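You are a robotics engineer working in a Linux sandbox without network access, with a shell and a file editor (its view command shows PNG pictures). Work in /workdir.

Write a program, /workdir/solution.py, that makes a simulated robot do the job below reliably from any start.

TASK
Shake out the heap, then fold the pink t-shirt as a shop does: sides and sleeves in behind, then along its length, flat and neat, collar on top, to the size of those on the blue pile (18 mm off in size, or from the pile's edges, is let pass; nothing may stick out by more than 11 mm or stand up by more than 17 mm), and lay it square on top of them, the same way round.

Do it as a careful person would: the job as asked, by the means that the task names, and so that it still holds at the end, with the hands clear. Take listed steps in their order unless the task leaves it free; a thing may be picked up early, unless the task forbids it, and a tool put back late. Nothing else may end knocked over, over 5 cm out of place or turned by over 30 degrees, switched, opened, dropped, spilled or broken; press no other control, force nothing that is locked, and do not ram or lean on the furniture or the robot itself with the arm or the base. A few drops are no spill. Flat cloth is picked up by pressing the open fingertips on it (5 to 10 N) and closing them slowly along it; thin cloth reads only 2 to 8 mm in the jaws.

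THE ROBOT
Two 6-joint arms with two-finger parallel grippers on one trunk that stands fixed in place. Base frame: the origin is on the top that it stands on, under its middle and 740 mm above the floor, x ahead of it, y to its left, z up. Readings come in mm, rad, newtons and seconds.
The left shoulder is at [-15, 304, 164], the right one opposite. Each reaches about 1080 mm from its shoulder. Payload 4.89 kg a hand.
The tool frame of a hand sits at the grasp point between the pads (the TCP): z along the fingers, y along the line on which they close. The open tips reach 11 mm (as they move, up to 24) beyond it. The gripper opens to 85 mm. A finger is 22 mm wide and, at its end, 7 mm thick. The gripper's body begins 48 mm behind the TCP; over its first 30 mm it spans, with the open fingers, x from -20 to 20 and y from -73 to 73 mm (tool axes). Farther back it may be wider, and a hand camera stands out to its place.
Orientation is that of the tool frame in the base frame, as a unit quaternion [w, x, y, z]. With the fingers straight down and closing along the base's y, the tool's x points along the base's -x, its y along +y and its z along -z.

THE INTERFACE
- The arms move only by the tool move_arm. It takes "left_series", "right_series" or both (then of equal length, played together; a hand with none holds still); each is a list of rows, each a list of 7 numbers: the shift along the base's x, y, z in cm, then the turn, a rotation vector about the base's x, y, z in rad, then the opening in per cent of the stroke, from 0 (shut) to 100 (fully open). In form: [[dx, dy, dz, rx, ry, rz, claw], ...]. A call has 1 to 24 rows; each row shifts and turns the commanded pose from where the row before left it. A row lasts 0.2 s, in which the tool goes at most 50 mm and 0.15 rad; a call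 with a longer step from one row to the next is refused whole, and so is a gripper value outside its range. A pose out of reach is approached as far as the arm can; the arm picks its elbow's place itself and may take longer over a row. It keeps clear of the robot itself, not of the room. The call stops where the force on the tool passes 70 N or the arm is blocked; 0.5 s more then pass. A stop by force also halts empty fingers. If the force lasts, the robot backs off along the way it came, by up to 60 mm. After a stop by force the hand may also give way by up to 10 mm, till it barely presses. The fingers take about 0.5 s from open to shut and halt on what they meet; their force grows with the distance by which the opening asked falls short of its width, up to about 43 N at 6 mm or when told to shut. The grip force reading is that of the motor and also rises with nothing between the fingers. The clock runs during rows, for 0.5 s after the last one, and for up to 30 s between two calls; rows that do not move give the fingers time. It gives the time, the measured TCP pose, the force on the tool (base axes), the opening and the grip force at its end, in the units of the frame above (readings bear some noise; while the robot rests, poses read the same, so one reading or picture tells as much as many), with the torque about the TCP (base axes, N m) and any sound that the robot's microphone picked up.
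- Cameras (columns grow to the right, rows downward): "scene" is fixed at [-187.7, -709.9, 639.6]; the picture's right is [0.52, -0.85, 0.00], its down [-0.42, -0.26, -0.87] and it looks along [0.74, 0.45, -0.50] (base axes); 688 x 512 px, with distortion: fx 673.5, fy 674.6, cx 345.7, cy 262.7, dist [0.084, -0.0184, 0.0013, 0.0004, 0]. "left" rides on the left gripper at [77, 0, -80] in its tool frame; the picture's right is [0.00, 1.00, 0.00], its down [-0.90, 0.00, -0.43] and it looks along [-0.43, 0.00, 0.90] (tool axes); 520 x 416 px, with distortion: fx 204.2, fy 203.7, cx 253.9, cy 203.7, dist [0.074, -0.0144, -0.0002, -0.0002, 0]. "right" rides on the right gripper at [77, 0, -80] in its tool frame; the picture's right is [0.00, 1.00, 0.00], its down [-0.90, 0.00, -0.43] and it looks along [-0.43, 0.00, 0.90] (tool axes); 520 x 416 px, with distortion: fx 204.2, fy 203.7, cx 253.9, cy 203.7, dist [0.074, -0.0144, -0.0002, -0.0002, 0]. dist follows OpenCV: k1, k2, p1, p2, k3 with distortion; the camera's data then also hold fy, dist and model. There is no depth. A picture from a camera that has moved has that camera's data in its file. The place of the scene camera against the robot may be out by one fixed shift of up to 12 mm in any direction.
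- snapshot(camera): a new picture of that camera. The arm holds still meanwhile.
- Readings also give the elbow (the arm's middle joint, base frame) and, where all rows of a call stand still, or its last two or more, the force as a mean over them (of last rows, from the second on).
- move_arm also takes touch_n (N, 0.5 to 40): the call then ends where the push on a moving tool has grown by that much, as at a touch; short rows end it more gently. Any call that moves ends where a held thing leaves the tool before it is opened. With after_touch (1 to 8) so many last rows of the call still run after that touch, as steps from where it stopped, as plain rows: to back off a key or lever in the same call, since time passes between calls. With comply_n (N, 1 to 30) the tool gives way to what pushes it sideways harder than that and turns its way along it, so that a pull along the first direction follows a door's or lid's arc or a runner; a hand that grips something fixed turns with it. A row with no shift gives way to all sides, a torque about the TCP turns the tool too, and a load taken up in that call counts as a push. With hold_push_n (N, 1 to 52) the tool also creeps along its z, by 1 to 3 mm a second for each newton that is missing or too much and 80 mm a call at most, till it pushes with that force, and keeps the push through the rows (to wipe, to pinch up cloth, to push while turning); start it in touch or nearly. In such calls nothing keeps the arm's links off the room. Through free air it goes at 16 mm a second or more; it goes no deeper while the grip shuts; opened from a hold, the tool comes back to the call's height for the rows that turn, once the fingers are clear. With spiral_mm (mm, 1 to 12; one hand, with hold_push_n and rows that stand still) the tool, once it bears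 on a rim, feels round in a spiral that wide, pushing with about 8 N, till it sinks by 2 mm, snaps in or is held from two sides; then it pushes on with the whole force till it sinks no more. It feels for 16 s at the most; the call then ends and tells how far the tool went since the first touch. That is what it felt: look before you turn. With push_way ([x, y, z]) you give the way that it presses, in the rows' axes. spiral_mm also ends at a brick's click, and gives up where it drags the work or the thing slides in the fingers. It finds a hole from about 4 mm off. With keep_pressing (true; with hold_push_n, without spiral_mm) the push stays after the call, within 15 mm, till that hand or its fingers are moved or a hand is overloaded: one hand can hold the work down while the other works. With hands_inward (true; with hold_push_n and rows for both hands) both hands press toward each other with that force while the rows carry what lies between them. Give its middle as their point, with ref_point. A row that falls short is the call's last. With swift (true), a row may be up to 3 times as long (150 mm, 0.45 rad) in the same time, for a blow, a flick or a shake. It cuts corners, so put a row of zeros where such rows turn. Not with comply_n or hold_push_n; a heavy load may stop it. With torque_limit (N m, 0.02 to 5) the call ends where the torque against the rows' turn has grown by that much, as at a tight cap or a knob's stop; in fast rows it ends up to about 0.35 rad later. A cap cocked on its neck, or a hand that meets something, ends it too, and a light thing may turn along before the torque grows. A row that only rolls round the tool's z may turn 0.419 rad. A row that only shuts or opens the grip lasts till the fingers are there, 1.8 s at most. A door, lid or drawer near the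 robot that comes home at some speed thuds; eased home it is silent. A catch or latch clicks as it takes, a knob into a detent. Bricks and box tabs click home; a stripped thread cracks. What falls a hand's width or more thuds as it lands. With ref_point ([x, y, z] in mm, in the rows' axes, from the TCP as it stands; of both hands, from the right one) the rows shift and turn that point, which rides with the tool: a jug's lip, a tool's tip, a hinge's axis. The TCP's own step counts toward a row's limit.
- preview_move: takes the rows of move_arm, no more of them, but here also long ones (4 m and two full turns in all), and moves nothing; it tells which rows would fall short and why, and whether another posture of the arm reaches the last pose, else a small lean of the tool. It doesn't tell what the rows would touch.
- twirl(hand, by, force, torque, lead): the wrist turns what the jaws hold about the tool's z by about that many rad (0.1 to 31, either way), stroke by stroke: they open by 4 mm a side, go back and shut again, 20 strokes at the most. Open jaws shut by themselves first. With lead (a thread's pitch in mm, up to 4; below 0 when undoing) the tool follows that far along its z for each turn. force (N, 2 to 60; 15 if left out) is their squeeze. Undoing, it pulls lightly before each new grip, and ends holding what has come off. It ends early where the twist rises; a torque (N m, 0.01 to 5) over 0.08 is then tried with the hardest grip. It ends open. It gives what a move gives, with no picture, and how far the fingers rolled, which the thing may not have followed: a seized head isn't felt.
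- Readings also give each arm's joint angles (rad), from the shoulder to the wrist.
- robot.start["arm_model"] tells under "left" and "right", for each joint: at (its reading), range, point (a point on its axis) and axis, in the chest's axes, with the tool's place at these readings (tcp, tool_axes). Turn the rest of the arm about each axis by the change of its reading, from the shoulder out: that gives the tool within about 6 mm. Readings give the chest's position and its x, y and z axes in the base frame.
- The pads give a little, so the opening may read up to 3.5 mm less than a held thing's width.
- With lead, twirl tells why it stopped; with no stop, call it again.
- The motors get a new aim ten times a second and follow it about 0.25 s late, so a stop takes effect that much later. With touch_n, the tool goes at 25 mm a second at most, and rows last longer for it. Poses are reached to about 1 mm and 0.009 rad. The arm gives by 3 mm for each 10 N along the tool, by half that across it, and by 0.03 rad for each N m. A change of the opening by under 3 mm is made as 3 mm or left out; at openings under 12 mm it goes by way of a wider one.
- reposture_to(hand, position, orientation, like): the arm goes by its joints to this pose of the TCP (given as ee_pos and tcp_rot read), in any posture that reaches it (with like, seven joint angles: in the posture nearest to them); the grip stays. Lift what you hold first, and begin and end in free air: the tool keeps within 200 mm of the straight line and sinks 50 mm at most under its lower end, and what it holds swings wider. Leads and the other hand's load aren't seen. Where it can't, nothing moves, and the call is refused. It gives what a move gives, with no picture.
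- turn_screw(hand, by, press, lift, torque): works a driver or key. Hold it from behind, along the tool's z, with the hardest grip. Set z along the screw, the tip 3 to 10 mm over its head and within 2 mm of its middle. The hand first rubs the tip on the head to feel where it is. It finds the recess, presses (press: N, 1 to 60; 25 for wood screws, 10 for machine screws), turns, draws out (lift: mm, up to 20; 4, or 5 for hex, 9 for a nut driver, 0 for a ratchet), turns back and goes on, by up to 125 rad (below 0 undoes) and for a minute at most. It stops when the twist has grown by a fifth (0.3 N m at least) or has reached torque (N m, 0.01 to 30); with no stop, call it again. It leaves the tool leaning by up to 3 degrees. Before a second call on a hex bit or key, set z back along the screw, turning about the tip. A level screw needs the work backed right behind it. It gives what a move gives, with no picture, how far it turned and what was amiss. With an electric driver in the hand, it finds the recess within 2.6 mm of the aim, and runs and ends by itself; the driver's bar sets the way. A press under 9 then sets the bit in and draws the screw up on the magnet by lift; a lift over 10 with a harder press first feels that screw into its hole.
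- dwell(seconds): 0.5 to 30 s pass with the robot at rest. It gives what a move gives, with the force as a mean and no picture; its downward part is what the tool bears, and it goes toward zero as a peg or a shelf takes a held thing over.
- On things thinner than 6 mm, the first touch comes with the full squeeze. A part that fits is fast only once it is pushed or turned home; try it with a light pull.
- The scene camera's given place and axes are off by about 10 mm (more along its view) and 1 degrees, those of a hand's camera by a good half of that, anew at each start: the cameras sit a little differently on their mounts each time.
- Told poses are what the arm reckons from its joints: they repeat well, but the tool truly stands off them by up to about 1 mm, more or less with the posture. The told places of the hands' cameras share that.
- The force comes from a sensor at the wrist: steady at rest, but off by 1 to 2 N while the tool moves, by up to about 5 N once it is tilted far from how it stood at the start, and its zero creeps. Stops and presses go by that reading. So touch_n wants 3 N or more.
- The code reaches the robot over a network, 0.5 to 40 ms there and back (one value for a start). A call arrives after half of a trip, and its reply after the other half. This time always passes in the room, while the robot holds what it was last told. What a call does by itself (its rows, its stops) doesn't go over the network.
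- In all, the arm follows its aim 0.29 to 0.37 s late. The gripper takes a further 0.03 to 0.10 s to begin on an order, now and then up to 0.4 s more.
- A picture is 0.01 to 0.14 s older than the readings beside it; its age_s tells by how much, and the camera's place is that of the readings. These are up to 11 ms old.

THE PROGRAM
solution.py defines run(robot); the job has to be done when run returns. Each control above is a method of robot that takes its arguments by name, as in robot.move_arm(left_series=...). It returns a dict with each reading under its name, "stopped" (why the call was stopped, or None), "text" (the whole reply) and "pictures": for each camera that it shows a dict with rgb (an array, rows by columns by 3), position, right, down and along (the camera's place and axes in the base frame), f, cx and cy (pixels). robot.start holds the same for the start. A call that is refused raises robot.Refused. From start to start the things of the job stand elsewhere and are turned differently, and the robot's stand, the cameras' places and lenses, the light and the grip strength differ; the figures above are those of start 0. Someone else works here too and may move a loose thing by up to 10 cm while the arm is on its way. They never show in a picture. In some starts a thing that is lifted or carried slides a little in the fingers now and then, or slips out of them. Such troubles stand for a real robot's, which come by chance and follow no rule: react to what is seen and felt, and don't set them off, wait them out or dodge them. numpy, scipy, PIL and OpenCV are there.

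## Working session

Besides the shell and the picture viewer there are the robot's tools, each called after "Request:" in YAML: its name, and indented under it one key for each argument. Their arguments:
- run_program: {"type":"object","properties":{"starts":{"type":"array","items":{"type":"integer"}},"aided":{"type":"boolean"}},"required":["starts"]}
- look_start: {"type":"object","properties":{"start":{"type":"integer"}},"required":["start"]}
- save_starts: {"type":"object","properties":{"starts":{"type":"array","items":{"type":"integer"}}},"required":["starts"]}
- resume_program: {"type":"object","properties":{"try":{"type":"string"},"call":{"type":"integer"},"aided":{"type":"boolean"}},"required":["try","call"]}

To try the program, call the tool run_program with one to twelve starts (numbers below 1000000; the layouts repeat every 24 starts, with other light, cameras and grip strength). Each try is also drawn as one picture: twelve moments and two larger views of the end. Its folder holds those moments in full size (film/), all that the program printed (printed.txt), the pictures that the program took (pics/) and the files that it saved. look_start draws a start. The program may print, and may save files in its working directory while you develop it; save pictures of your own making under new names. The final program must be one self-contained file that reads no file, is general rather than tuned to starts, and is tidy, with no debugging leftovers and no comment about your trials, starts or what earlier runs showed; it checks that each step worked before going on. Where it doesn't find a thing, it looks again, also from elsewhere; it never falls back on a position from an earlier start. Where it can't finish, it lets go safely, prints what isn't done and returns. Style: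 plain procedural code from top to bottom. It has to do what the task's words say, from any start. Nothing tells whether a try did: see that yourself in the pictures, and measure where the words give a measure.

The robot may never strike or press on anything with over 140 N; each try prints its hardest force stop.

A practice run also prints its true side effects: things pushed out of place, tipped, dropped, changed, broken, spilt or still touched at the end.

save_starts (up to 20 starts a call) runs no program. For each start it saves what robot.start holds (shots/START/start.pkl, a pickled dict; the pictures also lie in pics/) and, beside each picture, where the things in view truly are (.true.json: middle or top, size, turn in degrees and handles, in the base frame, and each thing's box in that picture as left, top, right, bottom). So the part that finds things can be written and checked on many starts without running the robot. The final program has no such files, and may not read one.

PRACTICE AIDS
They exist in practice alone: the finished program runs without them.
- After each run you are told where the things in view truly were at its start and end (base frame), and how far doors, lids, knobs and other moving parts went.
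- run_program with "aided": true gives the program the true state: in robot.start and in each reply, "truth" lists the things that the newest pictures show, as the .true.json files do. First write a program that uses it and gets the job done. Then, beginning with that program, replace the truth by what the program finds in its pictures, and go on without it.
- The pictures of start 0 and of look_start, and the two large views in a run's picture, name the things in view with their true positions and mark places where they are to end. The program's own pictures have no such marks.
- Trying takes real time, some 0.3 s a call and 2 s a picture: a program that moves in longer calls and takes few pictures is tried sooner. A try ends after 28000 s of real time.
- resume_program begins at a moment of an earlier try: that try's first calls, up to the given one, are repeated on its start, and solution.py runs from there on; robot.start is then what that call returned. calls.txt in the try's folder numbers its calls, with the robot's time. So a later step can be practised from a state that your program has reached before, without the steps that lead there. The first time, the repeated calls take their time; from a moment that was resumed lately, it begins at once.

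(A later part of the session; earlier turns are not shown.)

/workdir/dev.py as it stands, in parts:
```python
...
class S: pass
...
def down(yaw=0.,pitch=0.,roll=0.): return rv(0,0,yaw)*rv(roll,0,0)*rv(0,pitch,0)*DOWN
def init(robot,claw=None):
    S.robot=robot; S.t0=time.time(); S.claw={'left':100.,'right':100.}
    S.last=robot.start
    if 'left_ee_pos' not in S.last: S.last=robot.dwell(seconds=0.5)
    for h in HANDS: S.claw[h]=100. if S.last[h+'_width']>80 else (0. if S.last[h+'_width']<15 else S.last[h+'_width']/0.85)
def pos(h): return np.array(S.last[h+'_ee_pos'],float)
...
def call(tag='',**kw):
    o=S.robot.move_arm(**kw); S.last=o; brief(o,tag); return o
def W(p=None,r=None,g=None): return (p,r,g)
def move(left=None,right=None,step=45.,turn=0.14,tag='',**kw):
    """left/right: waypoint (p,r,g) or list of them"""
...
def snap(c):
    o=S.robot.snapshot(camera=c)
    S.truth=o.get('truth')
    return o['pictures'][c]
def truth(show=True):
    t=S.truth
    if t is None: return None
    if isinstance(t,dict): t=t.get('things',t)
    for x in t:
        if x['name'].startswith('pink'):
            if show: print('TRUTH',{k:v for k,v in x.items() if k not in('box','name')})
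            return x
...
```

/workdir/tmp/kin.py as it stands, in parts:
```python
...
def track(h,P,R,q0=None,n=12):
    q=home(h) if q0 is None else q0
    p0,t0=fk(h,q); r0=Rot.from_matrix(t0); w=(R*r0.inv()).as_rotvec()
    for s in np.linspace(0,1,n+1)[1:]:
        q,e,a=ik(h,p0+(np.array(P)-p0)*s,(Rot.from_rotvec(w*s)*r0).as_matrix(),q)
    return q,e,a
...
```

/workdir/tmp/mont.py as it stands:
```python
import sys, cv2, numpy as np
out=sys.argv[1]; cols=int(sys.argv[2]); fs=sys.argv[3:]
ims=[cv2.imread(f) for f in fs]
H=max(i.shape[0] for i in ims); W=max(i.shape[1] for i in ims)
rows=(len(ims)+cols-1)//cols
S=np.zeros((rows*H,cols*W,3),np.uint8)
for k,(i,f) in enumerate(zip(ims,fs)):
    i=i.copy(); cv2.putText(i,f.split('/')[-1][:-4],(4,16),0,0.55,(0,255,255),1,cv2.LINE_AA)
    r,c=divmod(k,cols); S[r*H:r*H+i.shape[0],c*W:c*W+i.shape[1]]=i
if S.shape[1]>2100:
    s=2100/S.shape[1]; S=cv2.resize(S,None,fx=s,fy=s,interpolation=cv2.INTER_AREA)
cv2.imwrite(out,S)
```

Request:
run_program:
  starts: [1,2,7,8]
  aided: true

```text
start 1: the program ran to its end; ended at 14 s after 8 calls; force stops 0; side effects: shirt is still touched; picture: runs/006_start1/film.png
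truly, at the start (base frame, mm): pink t-shirt middle [393.0, -245.0, 35.0], its own corners (two of the hem, then the upper outer ends) [[313.0, -244.0, 2.0], [388.0, -223.0, 1.0], [414.0, -343.0, 1.0], [330.0, -175.0, 3.0]], the middle of its top edge [488.0, -294.0, 2.0], 17% lying open
truly, at the end (base frame, mm): pink t-shirt middle [411.0, -29.0, 113.0], its own corners (two of the hem, then the upper outer ends) [[367.0, 33.0, 7.0], [361.0, -53.0, 2.0], [434.0, -122.0, 1.0], [393.0, 14.0, 244.0]], the middle of its top edge [487.0, -20.0, 90.0], 14% lying open; folded blue t-shirt middle [205.0, 218.0, 31.0], turned -105.0 degrees; folded blue t-shirt middle [215.0, 218.0, 10.0], turned -108.0 degrees
wall 00:01:05
TRUTH {'centre': [393.0, -245.0, 35.0], 'corners': [[282.0, -182.0, 4.0], [370.0, -347.0, 6.0], [499.0, -304.0, 7.0], [428.0, -159.0, 10.0]], 'top_z': 128.0, 'own_corners': [[313.0, -244.0, 2.0], [388.0, -223.0, 1.0], [414.0, -343.0, 1.0], [330.0, -175.0, 3.0]], 'lies_open': 0.17, 'neck': [488.0, -294.0, 2.0]}
[3s t=2.1]  L[ 335.3 -180.9  170.3] F[-0.2  0.2  0. ] w43.3 g0.0 R[ 398.8 -559.7  300.2] F[ 0.1 -0.4  0.2] w85.1 g0.0  
[27s t=3.5] above L[ 336.3 -181.4   34.8] F[-0.2  0.6  2.6] w39.9 g0.1 R[ 399.1 -559.6  300.2] F[ 0.  -0.1  0.2] w85.1 g0.0  
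[56s t=4.7] touch L[ 336.2 -180.9   33. ] F[0.2 0.7 2.7] w39.9 g0.4 R[ 399.2 -559.6  300.2] F[ 0.2 -0.2 -0.1] w85.1 g0.0 stopped in row 3 (left hand): the force on the tool changed by as much as was asked; the commanded pose now lies on the row's line, as far along as the tool got ["stopped in row 3 (left hand): the force on the tool changed by as much as was asked; the commanded pose now lies on the row's line, as far along as the tool got"]
[213s t=11.5] close L[ 336.2 -182.    33.1] F[ 0.4 -0.2  6.9] w7.2 g6.5 R[ 399.1 -559.5  300.2] F[ 0.  -0.1  0.2] w85.1 g0.1  
[271s t=13.8]  L[419.2   1.7 325.8] F[-0.2 -0.5 -0.8] w5.7 g3.2 R[ 399.2 -559.4  300.1] F[ 0.3  0.  -0.1] w85.1 g0.0  
TRUTH {'centre': [411.0, -29.0, 113.0], 'corners': [[342.0, 14.0, 53.0], [352.0, -145.0, 9.0], [449.0, -123.0, 5.0], [495.0, 41.0, 233.0]], 'top_z': 315.0, 'own_corners': [[367.0, 33.0, 8.0], [361.0, -53.0, 2.0], [434.0, -122.0, 1.0], [393.0, 14.0, 244.0]], 'lies_open': 0.14, 'neck': [486.0, -20.0, 90.0]}
wall 00:05:40

start 2: the program ran to its end; ended at 14 s after 8 calls; force stops 0; side effects: shirt is still touched; picture: runs/006_start2/film.png
truly, at the start (base frame, mm): pink t-shirt middle [400.0, -235.0, 35.0], its own corners (two of the hem, then the upper outer ends) [[319.0, -240.0, 2.0], [392.0, -213.0, 1.0], [428.0, -331.0, 1.0], [331.0, -170.0, 3.0]], the middle of its top edge [498.0, -275.0, 2.0], 17% lying open; folded blue t-shirt middle [196.0, 188.0, 31.0], turned -110.0 degrees; folded blue t-shirt middle [206.0, 190.0, 10.0], turned -112.0 degrees
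truly, at the end (base frame, mm): pink t-shirt middle [415.0, 0.0, 139.0], its own corners (two of the hem, then the upper outer ends) [[382.0, 36.0, 49.0], [364.0, -12.0, 1.0], [410.0, -37.0, 1.0], [409.0, 33.0, 244.0]], the middle of its top edge [501.0, -20.0, 102.0], 11% lying open; folded blue t-shirt middle [196.0, 188.0, 31.0], turned -110.0 degrees; folded blue t-shirt middle [206.0, 190.0, 10.0], turned -112.0 degrees
wall 00:01:00
TRUTH {'centre': [400.0, -235.0, 35.0], 'corners': [[284.0, -181.0, 4.0], [385.0, -338.0, 6.0], [510.0, -284.0, 7.0], [427.0, -145.0, 10.0]], 'top_z': 128.0, 'own_corners': [[319.0, -240.0, 2.0], [392.0, -213.0, 1.0], [428.0, -331.0, 1.0], [331.0, -170.0, 3.0]], 'lies_open': 0.17, 'neck': [498.0, -275.0, 2.0]}
[3s t=1.9]  L[ 336.5 -175.8  169.6] F[ 0.7 -0.2 -0.7] w43.2 g0.1 R[ 399.9 -560.1  299.8] F[ 0.2 -0.2 -0.2] w85.3 g0.1  
[27s t=3.4] above L[ 337.3 -175.4   35.2] F[0.  0.7 2. ] w40.0 g0.5 R[ 399.9 -560.1  299.8] F[ 0.2 -0.1  0. ] w85.3 g0.1  
[58s t=4.6] touch L[ 337.4 -175.7   33. ] F[-0.1 -0.2  2.9] w40.0 g0.4 R[ 399.9 -560.1  299.8] F[0.  0.1 0.1] w85.3 g0.0 stopped in row 3 (left hand): the force on the tool changed by as much as was asked; the commanded pose now lies on the row's line, as far along as the tool got ["stopped in row 3 (left hand): the force on the tool changed by as much as was asked; the commanded pose now lies on the row's line, as far along as the tool got"]
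[229s t=11.9] close L[ 337.9 -175.9   33.1] F[ 0.4 -0.8  6.9] w7.3 g6.9 R[ 399.9 -560.1  299.8] F[-0.3 -0.2  0.1] w85.3 g0.0  
[298s t=14.3]  L[419.7   1.  325.8] F[ 0.7 -0.2 -1.6] w6.5 g4.4 R[ 400.  -560.   299.8] F[ 0.  -0.2  0. ] w85.3 g0.0  
TRUTH {'centre': [415.0, 1.0, 139.0], 'corners': [[325.0, 26.0, 66.0], [342.0, -88.0, 10.0], [515.0, -8.0, 57.0], [428.0, 69.0, 68.0]], 'top_z': 317.0, 'own_corners': [[382.0, 38.0, 50.0], [364.0, -12.0, 1.0], [410.0, -37.0, 1.0], [409.0, 33.0, 244.0]], 'lies_open': 0.11, 'neck': [502.0, -17.0, 101.0]}
wall 00:06:00

start 7: the program ran to its end; ended at 7 s after 8 calls; force stops 0; side effects: none; picture: runs/006_start7/film.png
truly, at the start (base frame, mm): pink t-shirt middle [367.0, -318.0, 35.0], its own corners (two of the hem, then the upper outer ends) [[286.0, -323.0, 2.0], [360.0, -296.0, 1.0], [394.0, -414.0, 1.0], [298.0, -252.0, 3.0]], the middle of its top edge [465.0, -359.0, 2.0], 17% lying open; folded blue t-shirt middle [201.0, 205.0, 31.0], turned -101.0 degrees
truly, at the end (base frame, mm): pink t-shirt middle [367.0, -318.0, 35.0], its own corners (two of the hem, then the upper outer ends) [[286.0, -323.0, 2.0], [360.0, -296.0, 1.0], [394.0, -414.0, 1.0], [298.0, -252.0, 3.0]], the middle of its top edge [465.0, -359.0, 2.0], 17% lying open; folded blue t-shirt middle [201.0, 205.0, 31.0], turned -101.0 degrees; folded blue t-shirt middle [211.0, 201.0, 10.0], turned -104.0 degrees
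wall 00:01:02
TRUTH {'centre': [367.0, -318.0, 35.0], 'corners': [[251.0, -263.0, 4.0], [351.0, -421.0, 6.0], [476.0, -368.0, 7.0], [395.0, -229.0, 10.0]], 'top_z': 128.0, 'own_corners': [[286.0, -323.0, 2.0], [360.0, -296.0, 1.0], [394.0, -414.0, 1.0], [298.0, -252.0, 3.0]], 'lies_open': 0.17, 'neck': [465.0, -359.0, 2.0]}
[3s t=2.0]  L[ 303.5 -258.2  170. ] F[0.6 0.2 0. ] w43.2 g0.1 R[ 400.1 -560.5  300.5] F[-0.2  0.1  0.1] w85.3 g0.1  
[7s t=3.1] above L[ 304.6 -257.2  106.3] F[ 0.3 -0.2  0.2] w40.0 g0.0 R[ 400.  -560.3  300.5] F[0.  0.1 0.1] w85.3 g0.0  ['left hand out of reach, approached as far as the arm can: row 2 (row 2: the arm would meet the other arm; short by 4.0 mm and 0.0 rad)']
[8s t=3.9] touch L[ 304.3 -257.2  105.1] F[ 0.3  0.1 -0.3] w40.0 g0.2 R[ 400.  -560.3  300.4] F[0.1 0.4 0.2] w85.3 g0.1  ['left hand out of reach, approached as far as the arm can: row 1 (row 1: the arm would meet the other arm; short by 4.0 mm and 0.0 rad)']
[9s t=4.7] close L[ 304.3 -257.2  105.2] F[ 0.1 -0.3 -0.4] w40.0 g0.1 R[ 400.  -560.3  300.5] F[0.  0.1 0. ] w85.3 g0.1  ["left hand out of reach, approached as far as the arm can: row 1 (row 1: the arm would meet the robot's body; short by 0.0 mm and 0.0 rad)"]
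[15s t=7.2]  L[420.1   0.3 330.2] F[-0.3  0.  -0.6] w0.0 g31.2 R[ 400.1 -560.3  300.5] F[0.1 0.5 0.3] w85.3 g0.1  
TRUTH {'centre': [367.0, -318.0, 35.0], 'corners': [[251.0, -263.0, 4.0], [351.0, -421.0, 6.0], [476.0, -368.0, 7.0], [395.0, -229.0, 10.0]], 'top_z': 128.0, 'own_corners': [[286.0, -323.0, 2.0], [360.0, -296.0, 1.0], [394.0, -414.0, 1.0], [298.0, -252.0, 3.0]], 'lies_open': 0.17, 'neck': [465.0, -359.0, 2.0]}
wall 00:01:19

start 8: the program ran to its end; ended at 15 s after 8 calls; force stops 0; side effects: shirt is still touched; picture: runs/006_start8/film.png
truly, at the start (base frame, mm): pink t-shirt middle [400.0, -286.0, 35.0], its own corners (two of the hem, then the upper outer ends) [[320.0, -298.0, 2.0], [391.0, -265.0, 1.0], [436.0, -380.0, 1.0], [326.0, -227.0, 3.0]], the middle of its top edge [501.0, -319.0, 2.0], 17% lying open; folded blue t-shirt middle [166.0, 174.0, 31.0], turned -90.0 degrees; folded blue t-shirt middle [175.0, 177.0, 10.0], turned -93.0 degrees
truly, at the end (base frame, mm): pink t-shirt middle [414.0, -7.0, 142.0], its own corners (two of the hem, then the upper outer ends) [[386.0, 41.0, 52.0], [364.0, -35.0, 2.0], [416.0, -48.0, 1.0], [410.0, 32.0, 242.0]], the middle of its top edge [487.0, -5.0, 100.0], 12% lying open; folded blue t-shirt middle [166.0, 174.0, 31.0], turned -90.0 degrees; folded blue t-shirt middle [175.0, 177.0, 10.0], turned -93.0 degrees
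wall 00:00:59
TRUTH {'centre': [400.0, -286.0, 35.0], 'corners': [[280.0, -241.0, 4.0], [393.0, -390.0, 6.0], [513.0, -327.0, 7.0], [420.0, -195.0, 10.0]], 'top_z': 127.0, 'own_corners': [[320.0, -298.0, 2.0], [391.0, -265.0, 1.0], [436.0, -380.0, 1.0], [326.0, -227.0, 3.0]], 'lies_open': 0.17, 'neck': [501.0, -319.0, 2.0]}
[3s t=2.3]  L[ 332.7 -232.5  169.8] F[-0.1  0.5  0.6] w43.3 g0.0 R[ 400.1 -560.   300. ] F[ 0.5  0.6 -0.4] w85.3 g0.0  
[29s t=3.8] above L[ 332.5 -231.9   34.7] F[-0.5  0.6  4. ] w39.9 g0.2 R[ 400.3 -559.8  300. ] F[ 0.9  0.6 -0.4] w85.3 g0.0  
[57s t=5.0] touch L[ 332.9 -232.7   34. ] F[-0.1  0.5  3.4] w39.9 g0.3 R[ 400.3 -559.8  299.9] F[ 0.8  0.6 -0.4] w85.3 g0.0 stopped in row 3 (left hand): the force on the tool changed by as much as was asked; the commanded pose now lies on the row's line, as far along as the tool got ["stopped in row 3 (left hand): the force on the tool changed by as much as was asked; the commanded pose now lies on the row's line, as far along as the tool got"]
[222s t=12.1] close L[ 333.4 -232.5   34.1] F[ 0.1 -0.9  6.6] w7.1 g5.1 R[ 400.3 -559.8  300. ] F[ 0.4  0.7 -0.4] w85.3 g0.1  
[305s t=14.6]  L[418.5   0.7 326.6] F[ 0.1 -0.2 -0.7] w4.0 g37.6 R[ 400.3 -559.8  299.9] F[ 0.6  0.5 -0.4] w85.3 g0.1  
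TRUTH {'centre': [415.0, -6.0, 142.0], 'corners': [[342.0, 40.0, 63.0], [341.0, -101.0, 4.0], [507.0, -37.0, 142.0], [483.0, 37.0, 78.0]], 'top_z': 319.0, 'own_corners': [[386.0, 42.0, 52.0], [364.0, -35.0, 2.0], [416.0, -48.0, 1.0], [409.0, 32.0, 242.0]], 'lies_open': 0.12, 'neck': [487.0, -4.0, 100.0]}
wall 00:06:05
```

```bash
cd /workdir; python3 tmp/mont.py tmp/m.png 3 $(ls runs/006_start{1,2,8}/pics/*.png | grep -v 000_)
```

```text
(no output)
```

View /workdir/tmp/m.png

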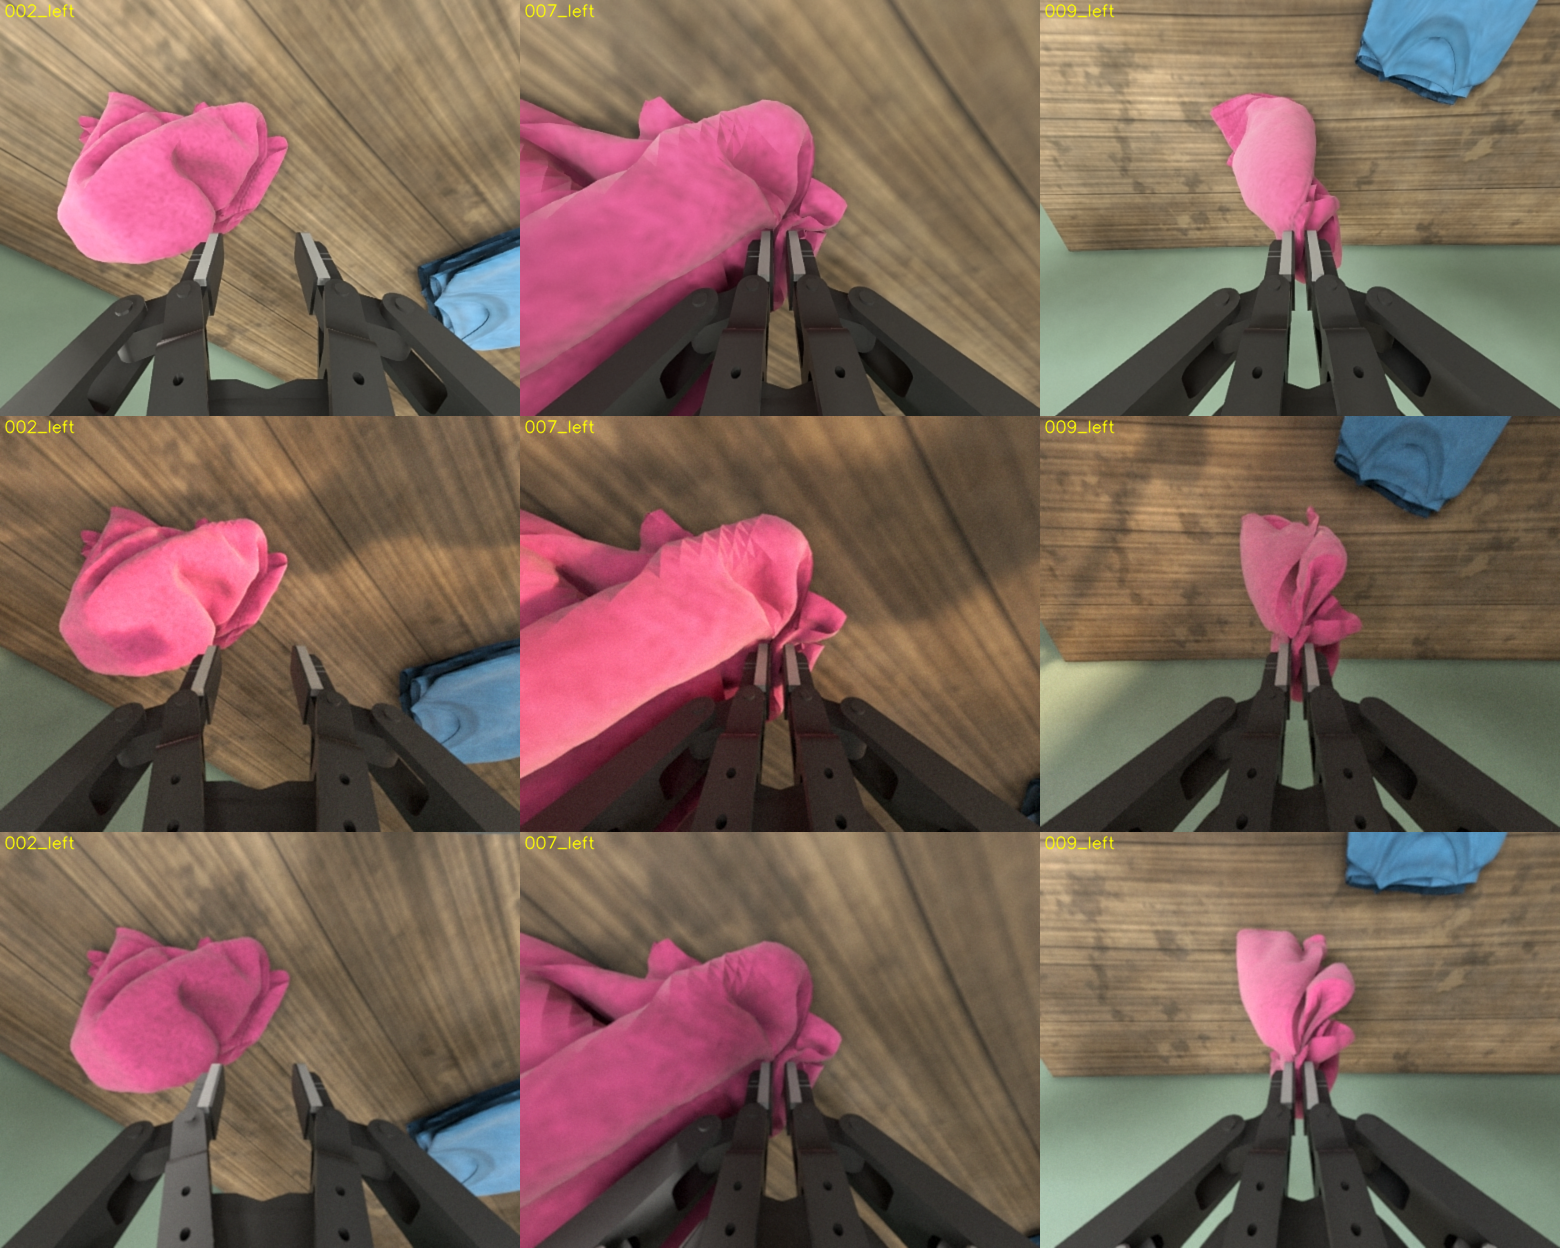

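```bash
cd /workdir; cat >> dev.py <<'E'

def project(p,P):
    q=(np.asarray(P,float)-p['position'])@np.array([p['right'],p['down'],p['along']]).T
    z=np.maximum(q[...,2],1e-3); x=q[...,0]/z; y=q[...,1]/z
    k1,k2,p1,p2,k3=p['dist']; r2=np.minimum(x*x+y*y,3.5); s=1+k1*r2+k2*r2*r2+k3*r2**3
    return np.stack([p['f']*(x*s+2*p1*x*y+p2*(r2+2*x*x))+p['cx'], p['fy']*(y*s+p1*(r2+2*y*y)+2*p2*x*y)+p['cy']],-1)
X0,Y0,CELL=-80.,-660.,2.
GX,GY=np.meshgrid(np.arange(X0,720,CELL),np.arange(Y0,680,CELL),indexing='ij')
def pinkness(rgb):
    f=cv2.GaussianBlur(rgb.astype(np.float32),(0,0),0.7)
    return (f[...,0]+f[...,2]-2*f[...,1])/(f.sum(-1)+30)
def warp(p,im,z=4.):
    uv=project(p,np.stack([GX,GY,np.full(GX.shape,z)],-1)).astype(np.float32)
    return cv2.remap(im,uv[...,0],uv[...,1],cv2.INTER_LINEAR)
def pink_mask(pics,z=4.):
    m=np.zeros(GX.shape,bool)
    for p in pics: m|=warp(p,pinkness(p['rgb']),z)>0.15
    m=cv2.morphologyEx(m.astype(np.uint8),cv2.MORPH_OPEN,np.ones((3,3),np.uint8))
    n,lab,st,_=cv2.connectedComponentsWithStats(m)
    return lab==1+np.argmax(st[1:,4])
def pts(m): return np.stack([GX[m],GY[m]],-1)
def save_ortho(name,p,marks=(),z=4.):
    im=warp(p,p['rgb'][:,:,::-1].copy(),z)
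    for q in marks: cv2.drawMarker(im,(int((q[1]-Y0)/CELL),int((q[0]-X0)/CELL)),(0,255,255),0,9)
    cv2.imwrite(name+'.png',im)
def end_of(m,u,inset=18.):
    P=pts(m); d=P@u; near=P[d>d.max()-6]; t=near[np.argmax(near@u)]
    c=P[np.linalg.norm(P-t,axis=1)<45].mean(0); v=(t-c)/np.linalg.norm(t-c)
    return t-inset*v,v
E
cat > solution.py <<'E'
import sys, os
sys.path.insert(0,'/workdir')
from dev import *
H=np.pi/2
def rows_to(h,p,n,g):
    d=(np.array(p)-pos(h))/n/10
    return [[*map(float,d),0,0,0,g]]*n
def run(robot):
    init(robot); print('wall',time.strftime('%X'))
    S.truth=robot.start['truth']; t=truth()
    c=np.array(t['centre'][:2])
    RD,LD=down(H),down(-H)
    move(right=W([*c,230],RD,100), left=W([430,130,400],down(0,0.44),100))
    move(right=W([*c,80]))
    S.claw['right']=0.
    call('G1',right_series=[[0,0,-0.1,0,0,0,0]]*4+[[(490-c[0])/100,(-150-c[1])/100,4.0,0,0,0,0]]*10)
    # lay in a line
    move(right=[W([490,-60,340]),W([490,-230,150]),W([490,-400,60])])
    p=snap('left'); truth(); m=pink_mask([p]); q,v=end_of(m,np.array([0,1.])); print('end',q,v); save_ortho('o1',p,[q])
    g=60/0.85
    move(left=[W([*q,120],LD,g),W([*q,34])],right=[W(g=100),W([450,-430,200])])
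    S.claw['left']=0.
    call('G2',left_series=[[0,0,-0.5,0,0,0,g]]*4+[[0,0,0.1,0,0,0,g*0.66],[0,0,0.1,0,0,0,g*0.33],[0,0,0.1,0,0,0,0],[0,0,0.01,0,0,0,0],[0,0,0.01,0,0,0,0]],touch_n=5.,after_touch=5)
    snap('left')
    move(left=[W([470,q[1]+50,300]),W([450,100,760],down(-H,0,-0.9))],right=W([400,-330,380],down(0,0.44),100))
    snap('right'); truth()
    move(left=[W([470,-20,560],down(-H,0,-0.9)),W([490,250,250],down(-H,0,-0.4)),W([490,480,70],LD)],right=W([470,-180,380]))
    p=snap('right'); truth(); m=pink_mask([p]); q,v=end_of(m,np.array([0,-1.])); print('end',q,v); save_ortho('o2',p,[q])
    snap('left')
    move(right=[W([*q,120],RD,g),W([*q,28])])
    S.claw['right']=0.
    call('G3',right_series=[[0,0,0,0,0,0,g]]*2+[[0,0,0,0,0,0,0]],hold_push_n=7.)
    snap('right')
    D=np.linalg.norm(pos('left')[:2]-pos('right')[:2]); print('span',D)
    yc=-120
    move(left=[W([470,pos('left')[1]-40,330]),W([400,yc+D/2,520])],right=[W([470,pos('right')[1]-40,330]),W([400,yc-D/2,520])])
    snap('right'); snap('left'); truth(); snap('scene')
    print('wall',time.strftime('%X'))
E
python3 - <<'E'
import sys; sys.path.insert(0,'tmp')
from kin import *
from dev import down
np.set_printoptions(precision=2,suppress=True)
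H=np.pi/2
q=None
for P,R in [([430,130,400],down(0,0.44)),([490,-50,120],down(-H)),([470,0,300],down(-H)),([450,100,760],down(-H,0,-0.9)),([470,-20,560],down(-H,0,-0.9)),([490,250,250],down(-H,0,-0.4)),([490,480,70],down(-H)),([400,220,520],down(-H))]:
    q,e,a=track('left',P,R,q); print(P,q,round(e),round(a,2),R.as_matrix()[:,2])
E
```

```text
[430, 130, 400] [0.31 0.15 1.23 0.95 1.44 0.28] 0 0.0 [-0.43  0.   -0.9 ]
[490, -50, 120] [ 0.62  0.43  1.64  2.07  1.57 -0.95] 0 0.0 [ 0.  0. -1.]
[470, 0, 300] [ 0.57  0.19  1.48  1.67  1.57 -1.  ] 0 0.0 [ 0.  0. -1.]
[450, 100, 760] [ 0.28  1.78  0.03 -1.15  1.33 -1.38] 597 2.09 [-0.78 -0.   -0.62]
[470, -20, 560] [ 0.42  1.95  0.03 -1.15  1.2  -1.27] 499 2.3 [-0.78 -0.   -0.62]
[490, 250, 250] [ 0.04  1.95  0.03 -1.15  1.57 -1.5 ] 270 2.74 [-0.39 -0.   -0.92]
[490, 480, 70] [-2.77 -1.66  2.52 -1.15 -0.78 -1.92] 404 1.72 [ 0.  0. -1.]
[400, 220, 520] [ 0.19  0.31  0.74  4.2  -1.57 -3.05] 0 1.47 [ 0.  0. -1.]
```

```bash
cd /workdir; sed -i 's/down(-H,0,-0.9)/down(-H,-0.9)/g; s/down(-H,0,-0.4)/down(-H,-0.4)/' solution.py
python3 - <<'E'
import sys; sys.path.insert(0,'tmp')
from kin import *
from dev import down
np.set_printoptions(precision=2,suppress=True)
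H=np.pi/2
q=None
for P,R in [([430,130,400],down(0,0.44)),([490,-50,120],down(-H)),([470,0,300],down(-H)),([450,100,760],down(-H,-0.9)),([450,100,850],down(-H,-1.3)),([470,-20,560],down(-H,-0.9)),([490,250,250],down(-H,-0.4)),([490,480,70],down(-H)),([400,220,520],down(-H))]:
    q,e,a=track('left',P,R,q); print(P,q,round(e),round(a,2),R.as_matrix()[:,2])
E
```

```text
[430, 130, 400] [0.31 0.15 1.23 0.95 1.44 0.28] 0 0.0 [-0.43  0.   -0.9 ]
[490, -50, 120] [ 0.62  0.43  1.64  2.07  1.57 -0.95] 0 0.0 [ 0.  0. -1.]
[470, 0, 300] [ 0.57  0.19  1.48  1.67  1.57 -1.  ] 0 0.0 [ 0.  0. -1.]
[450, 100, 760] [-0.01  0.18  0.39  0.56  0.67 -1.59] 0 0.0 [ 0.   -0.78 -0.62]
[450, 100, 850] [-0.12  0.5   0.03 -0.2   0.29 -1.93] 127 0.39 [ 0.   -0.96 -0.27]
[470, -20, 560] [ 0.27 -0.04  1.37  1.66  0.71 -1.16] 0 0.0 [ 0.   -0.78 -0.62]
[490, 250, 250] [-0.14 -0.15  1.99  1.79  1.17 -1.72] 0 0.0 [ 0.   -0.39 -0.92]
[490, 480, 70] [-0.45  0.08  2.27  2.35  1.57 -2.02] 0 0.0 [ 0.  0. -1.]
[400, 220, 520] [ 0.18 -0.18  1.28  1.09  1.57 -1.39] 0 0.0 [ 0.  0. -1.]
```

Request:
run_program:
  starts: [4,11]
  aided: true

```text
start 4: the program ran to its end; ended at 45 s after 21 calls; force stops 0; side effects: shirt is still touched; picture: runs/007_start4/film.png
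truly, at the start (base frame, mm): pink t-shirt middle [390.0, -349.0, 35.0], its own corners (two of the hem, then the upper outer ends) [[309.0, -352.0, 2.0], [383.0, -327.0, 1.0], [416.0, -445.0, 1.0], [323.0, -282.0, 3.0]], the middle of its top edge [487.0, -392.0, 2.0], 17% lying open; folded blue t-shirt middle [213.0, 202.0, 31.0], turned -77.0 degrees; folded blue t-shirt middle [224.0, 214.0, 10.0], turned -79.0 degrees
truly, at the end (base frame, mm): pink t-shirt middle [406.0, -56.0, 443.0], its own corners (two of the hem, then the upper outer ends) [[397.0, -270.0, 503.0], [467.0, -61.0, 274.0], [401.0, -102.0, 315.0], [393.0, 10.0, 460.0]], the middle of its top edge [413.0, -26.0, 356.0], 16% lying open
F[-0.4 -0.1 -0.4] w0.0 g19.3  
[33s t=11.8]  L[429.7 129.9 400.1] F[ 0.4 -0.7 -0.3] w85.1 g0.0 R[ 489.6 -400.3   60. ] F[-0.2  0.5  0.5] w0.0 g18.6  
TRUTH {'centre': [390.0, -347.0, 32.0], 'corners': [[275.0, -292.0, 3.0], [370.0, -452.0, 4.0], [502.0, -397.0, 7.0], [420.0, -260.0, 10.0]], 'top_z': 113.0, 'own_corners': [[309.0, -352.0, 2.0], [383.0, -327.0, 1.0], [415.0, -446.0, 1.0], [323.0, -282.0, 3.0]], 'lies_open': 0.18, 'neck': [487.0, -390.0, 2.0]}
end [ 374.9 -274. ] [-0.1  1. ]
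[61s t=15.9]  L[ 374.3 -274.8   35. ] F[ 0.2 -0.5  1.1] w60.4 g0.8 R[ 450.6 -429.8  199.1] F[-0.2  0.4  0.1] w84.7 g0.0  
[98s t=18.8] G2 L[ 375.4 -274.6   29.4] F[ 0.9 -0.6  6.3] w9.1 g22.5 R[ 450.7 -429.7  199.1] F[-0.1  0.3  0.1] w84.7 g0.1  ['a touch in row 5; it went on from row 6']
[170s t=24.4]  L[451.4  74.5 721.1] F[-0.8  0.1 -1.2] w8.7 g22.8 R[ 400.  -330.4  380.4] F[-0.8 -1.6 -1. ] w84.7 g0.1  
[183s t=25.4]  L[450.1 100.  755.4] F[-1.6  0.5 -1.4] w8.7 g22.5 R[ 399.9 -330.5  380.4] F[-0.9 -1.7 -1. ] w84.7 g0.1  
TRUTH {'centre': [449.0, 34.0, 709.0], 'corners': [[356.0, 79.0, 656.0], [390.0, -47.0, 576.0], [520.0, -4.0, 679.0], [474.0, 97.0, 779.0]], 'top_z': 792.0, 'own_corners': [[386.0, -34.0, 561.0], [405.0, 49.0, 647.0], [482.0, -8.0, 600.0], [442.0, 57.0, 718.0]], 'lies_open': 0.12, 'neck': [492.0, 30.0, 628.0]}
[265s t=30.7]  L[489.5 480.4  71.4] F[-0.5 -0.6  0.5] w8.4 g23.2 R[ 470.6 -179.   379.5] F[-1.3 -1.7  0.1] w84.7 g0.1  
TRUTH {'centre': [492.0, 376.0, 29.0], 'corners': [[411.0, 433.0, 35.0], [429.0, 194.0, 14.0], [601.0, 239.0, 13.0], [502.0, 494.0, 22.0]], 'top_z': 93.0, 'own_corners': [[429.0, 194.0, 14.0], [575.0, 239.0, 2.0], [472.0, 257.0, 1.0], [480.0, 470.0, 12.0]], 'lies_open': 0.26, 'neck': [518.0, 341.0, 2.0]}
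end [439.  213.3] [-0.3 -1. ]
[299s t=34.5]  L[489.1 480.4  70.7] F[-0.1 -0.5  0.1] w8.4 g23.3 R[439.2 212.9  28.2] F[-0.4 -0.1  0.4] w60.0 g0.1  
[345s t=40.6] G3 L[489.1 480.4  70.8] F[ 0.2 -0.6 -0.1] w8.4 g23.3 R[440.5 213.1  27.3] F[1.1 0.2 6.4] w4.4 g7.1  
span 271.6822592662244
[396s t=45.1]  L[399.8  15.9 520.1] F[ 0.3  0.3 -0.5] w8.4 g23.1 R[ 397.7 -255.9  516.8] F[-0.4  0.7 -0.3] w4.4 g6.4  
TRUTH {'centre': [406.0, -56.0, 443.0], 'corners': [[397.0, -270.0, 503.0], [397.0, -270.0, 503.0], [473.0, -4.0, 368.0], [397.0, 33.0, 489.0]], 'top_z': 541.0, 'own_corners': [[397.0, -270.0, 503.0], [467.0, -61.0, 274.0], [404.0, -100.0, 314.0], [393.0, 10.0, 460.0]], 'lies_open': 0.16, 'neck': [414.0, -26.0, 356.0]}
wall 00:15:23

start 11: the program ran to its end; ended at 45 s after 20 calls; force stops 0; side effects: shirt is still touched; picture: runs/007_start11/film.png
truly, at the start (base frame, mm): pink t-shirt middle [415.0, -355.0, 35.0], its own corners (two of the hem, then the upper outer ends) [[340.0, -383.0, 2.0], [402.0, -336.0, 1.0], [470.0, -439.0, 1.0], [330.0, -312.0, 3.0]], the middle of its top edge [521.0, -366.0, 2.0], 18% lying open
truly, at the end (base frame, mm): pink t-shirt middle [399.0, -117.0, 426.0], its own corners (two of the hem, then the upper outer ends) [[394.0, -329.0, 381.0], [414.0, -345.0, 458.0], [426.0, -86.0, 257.0], [370.0, 42.0, 306.0]], the middle of its top edge [402.0, 84.0, 463.0], 18% lying open
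] F[ 1.  -0.1  0.5] w85.2 g0.6  
[38s t=8.2] G1 L[430.6 129.  399.2] F[-0.3  0.7 -0.6] w85.2 g0.0 R[ 489.6 -150.4  475.9] F[ 0.4 -0.1 -1. ] w8.4 g14.4  
[83s t=11.9]  L[430.6 129.  399.3] F[-0.5  0.7 -0.1] w85.2 g0.0 R[ 490.4 -400.2   60.7] F[0.8 1.4 1.7] w8.4 g13.6  
TRUTH {'centre': [478.0, -345.0, 21.0], 'corners': [[375.0, -392.0, 10.0], [522.0, -451.0, 29.0], [582.0, -238.0, 14.0], [427.0, -206.0, 6.0]], 'top_z': 85.0, 'own_corners': [[431.0, -339.0, 2.0], [470.0, -321.0, 18.0], [527.0, -283.0, 1.0], [359.0, -302.0, 1.0]], 'lies_open': 0.25, 'neck': [576.0, -233.0, 14.0]}
end [ 518.1 -221.6] [0.2 1. ]
[116s t=15.9]  L[ 518.  -221.1   34.1] F[-0.3 -0.2  0.6] w60.4 g0.0 R[ 449.9 -430.2  198.8] F[ 0.7  0.4 -0.5] w85.2 g0.0  
[150s t=19.7] G2 L[ 517.9 -221.5   25.4] F[-1.  -1.   5.5] w3.6 g10.2 R[ 450.  -430.1  198.8] F[ 0.6  0.9 -0.5] w85.2 g0.0  ['a touch in row 5; it went on from row 6']
[201s t=25.2]  L[449.5 100.2 756.9] F[ 1.2 -0.5 -2.5] w3.6 g10.1 R[ 399.7 -330.7  380. ] F[ 0.3  0.9 -0.7] w85.2 g0.1  
TRUTH {'centre': [451.0, 73.0, 546.0], 'corners': [[371.0, 54.0, 344.0], [446.0, -6.0, 325.0], [532.0, 138.0, 483.0], [507.0, 153.0, 484.0]], 'top_z': 771.0, 'own_corners': [[385.0, 90.0, 338.0], [478.0, 43.0, 300.0], [507.0, 153.0, 484.0], [457.0, 107.0, 569.0]], 'lies_open': 0.09, 'neck': [439.0, 77.0, 722.0]}
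[253s t=30.5]  L[490.  480.4  70.3] F[ 0.3 -0.2  0.2] w3.6 g10.2 R[ 469.6 -180.   379.9] F[-0.2  0.5  0.1] w85.2 g0.1  
TRUTH {'centre': [489.0, 270.0, 23.0], 'corners': [[410.0, 66.0, 7.0], [542.0, 45.0, 8.0], [504.0, 500.0, 52.0], [491.0, 509.0, 49.0]], 'top_z': 71.0, 'own_corners': [[421.0, 105.0, 2.0], [540.0, 50.0, 2.0], [514.0, 306.0, 1.0], [470.0, 312.0, 2.0]], 'lies_open': 0.31, 'neck': [513.0, 471.0, 24.0]}
end [489.  72.] [ 0.1 -1. ]
[279s t=34.3]  L[490.  480.6  69.8] F[-0.5 -0.3  0.1] w3.6 g10.3 R[489.2  72.2  28.2] F[ 0.8 -0.2  0.8] w60.4 g0.5  
[324s t=40.4] G3 L[490.  480.6  69.9] F[-0.6 -0.5  0. ] w3.6 g10.4 R[490.2  72.7  27.9] F[ 0.5 -0.5  7.7] w7.2 g11.7  
span 407.90004903162253
[353s t=44.7]  L[399.1  83.7 519.9] F[-0.2 -0.5  0.1] w3.6 g10.3 R[ 398.4 -324.6  516.2] F[0.5 0.8 0.1] w6.5 g9.5  
TRUTH {'centre': [399.0, -117.0, 426.0], 'corners': [[397.0, -360.0, 501.0], [425.0, -349.0, 484.0], [412.0, 103.0, 501.0], [399.0, 112.0, 499.0]], 'top_z': 541.0, 'own_corners': [[395.0, -329.0, 381.0], [414.0, -345.0, 458.0], [424.0, -86.0, 257.0], [369.0, 42.0, 306.0]], 'lies_open': 0.18, 'neck': [402.0, 84.0, 463.0]}
wall 00:14:35
```

```bash
cd /workdir; head -8 runs/007_start4/printed.txt | cut -c1-260; head -6 runs/007_start11/printed.txt | cut -c1-260; python3 tmp/mont.py tmp/m.png 4 $(ls runs/007_start{4,11}/pics/*.png | grep -v 000_)
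```

```text
wall 00:08:42
TRUTH {'centre': [390.0, -349.0, 35.0], 'corners': [[275.0, -292.0, 4.0], [372.0, -451.0, 6.0], [499.0, -401.0, 7.0], [420.0, -260.0, 10.0]], 'top_z': 128.0, 'own_corners': [[309.0, -352.0, 2.0], [383.0, -327.0, 1.0], [416.0, -445.0, 1.0], [323.0, -282.0, 3.0]
[2s t=3.1]  L[429.7 129.7 400.3] F[ 0.4 -0.6 -0.2] w85.1 g0.0 R[ 389.8 -349.8  229.9] F[0.4 0.  0.5] w85.1 g0.1  
[6s t=4.6]  L[429.7 129.5 400.2] F[ 0.4 -0.5 -0.3] w85.1 g0.2 R[ 389.5 -348.5   80.3] F[0.  0.1 0.5] w85.1 g0.2  
[25s t=8.1] G1 L[429.7 129.5 400.2] F[ 0.6 -0.6 -0.1] w85.1 g0.0 R[ 489.1 -149.6  475.9] F[-0.4 -0.1 -0.4] w0.0 g19.3  
[33s t=11.8]  L[429.7 129.9 400.1] F[ 0.4 -0.7 -0.3] w85.1 g0.0 R[ 489.6 -400.3   60. ] F[-0.2  0.5  0.5] w0.0 g18.6  
TRUTH {'centre': [390.0, -347.0, 32.0], 'corners': [[275.0, -292.0, 3.0], [370.0, -452.0, 4.0], [502.0, -397.0, 7.0], [420.0, -260.0, 10.0]], 'top_z': 113.0, 'own_corners': [[309.0, -352.0, 2.0], [383.0, -327.0, 1.0], [415.0, -446.0, 1.0], [323.0, -282.0, 3.0]
end [ 374.9 -274. ] [-0.1  1. ]
wall 00:08:38
TRUTH {'centre': [415.0, -355.0, 35.0], 'corners': [[289.0, -336.0, 4.0], [430.0, -458.0, 6.0], [535.0, -371.0, 7.0], [416.0, -261.0, 10.0]], 'top_z': 128.0, 'own_corners': [[340.0, -383.0, 2.0], [402.0, -336.0, 1.0], [470.0, -439.0, 1.0], [330.0, -312.0, 3.0]
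[2s t=3.2]  L[430.4 129.2 399.3] F[-0.6  0.9  0. ] w85.2 g0.1 R[ 415.2 -354.3  230.3] F[ 0.4 -0.5 -0.2] w85.2 g0.0  
[6s t=4.7]  L[430.6 129.  399.3] F[-0.4  0.6 -0.3] w85.2 g0.2 R[ 414.5 -355.7   80.1] F[ 1.  -0.1  0.5] w85.2 g0.6  
[38s t=8.2] G1 L[430.6 129.  399.2] F[-0.3  0.7 -0.6] w85.2 g0.0 R[ 489.6 -150.4  475.9] F[ 0.4 -0.1 -1. ] w8.4 g14.4  
[83s t=11.9]  L[430.6 129.  399.3] F[-0.5  0.7 -0.1] w85.2 g0.0 R[ 490.4 -400.2   60.7] F[0.8 1.4 1.7] w8.4 g13.6  
```

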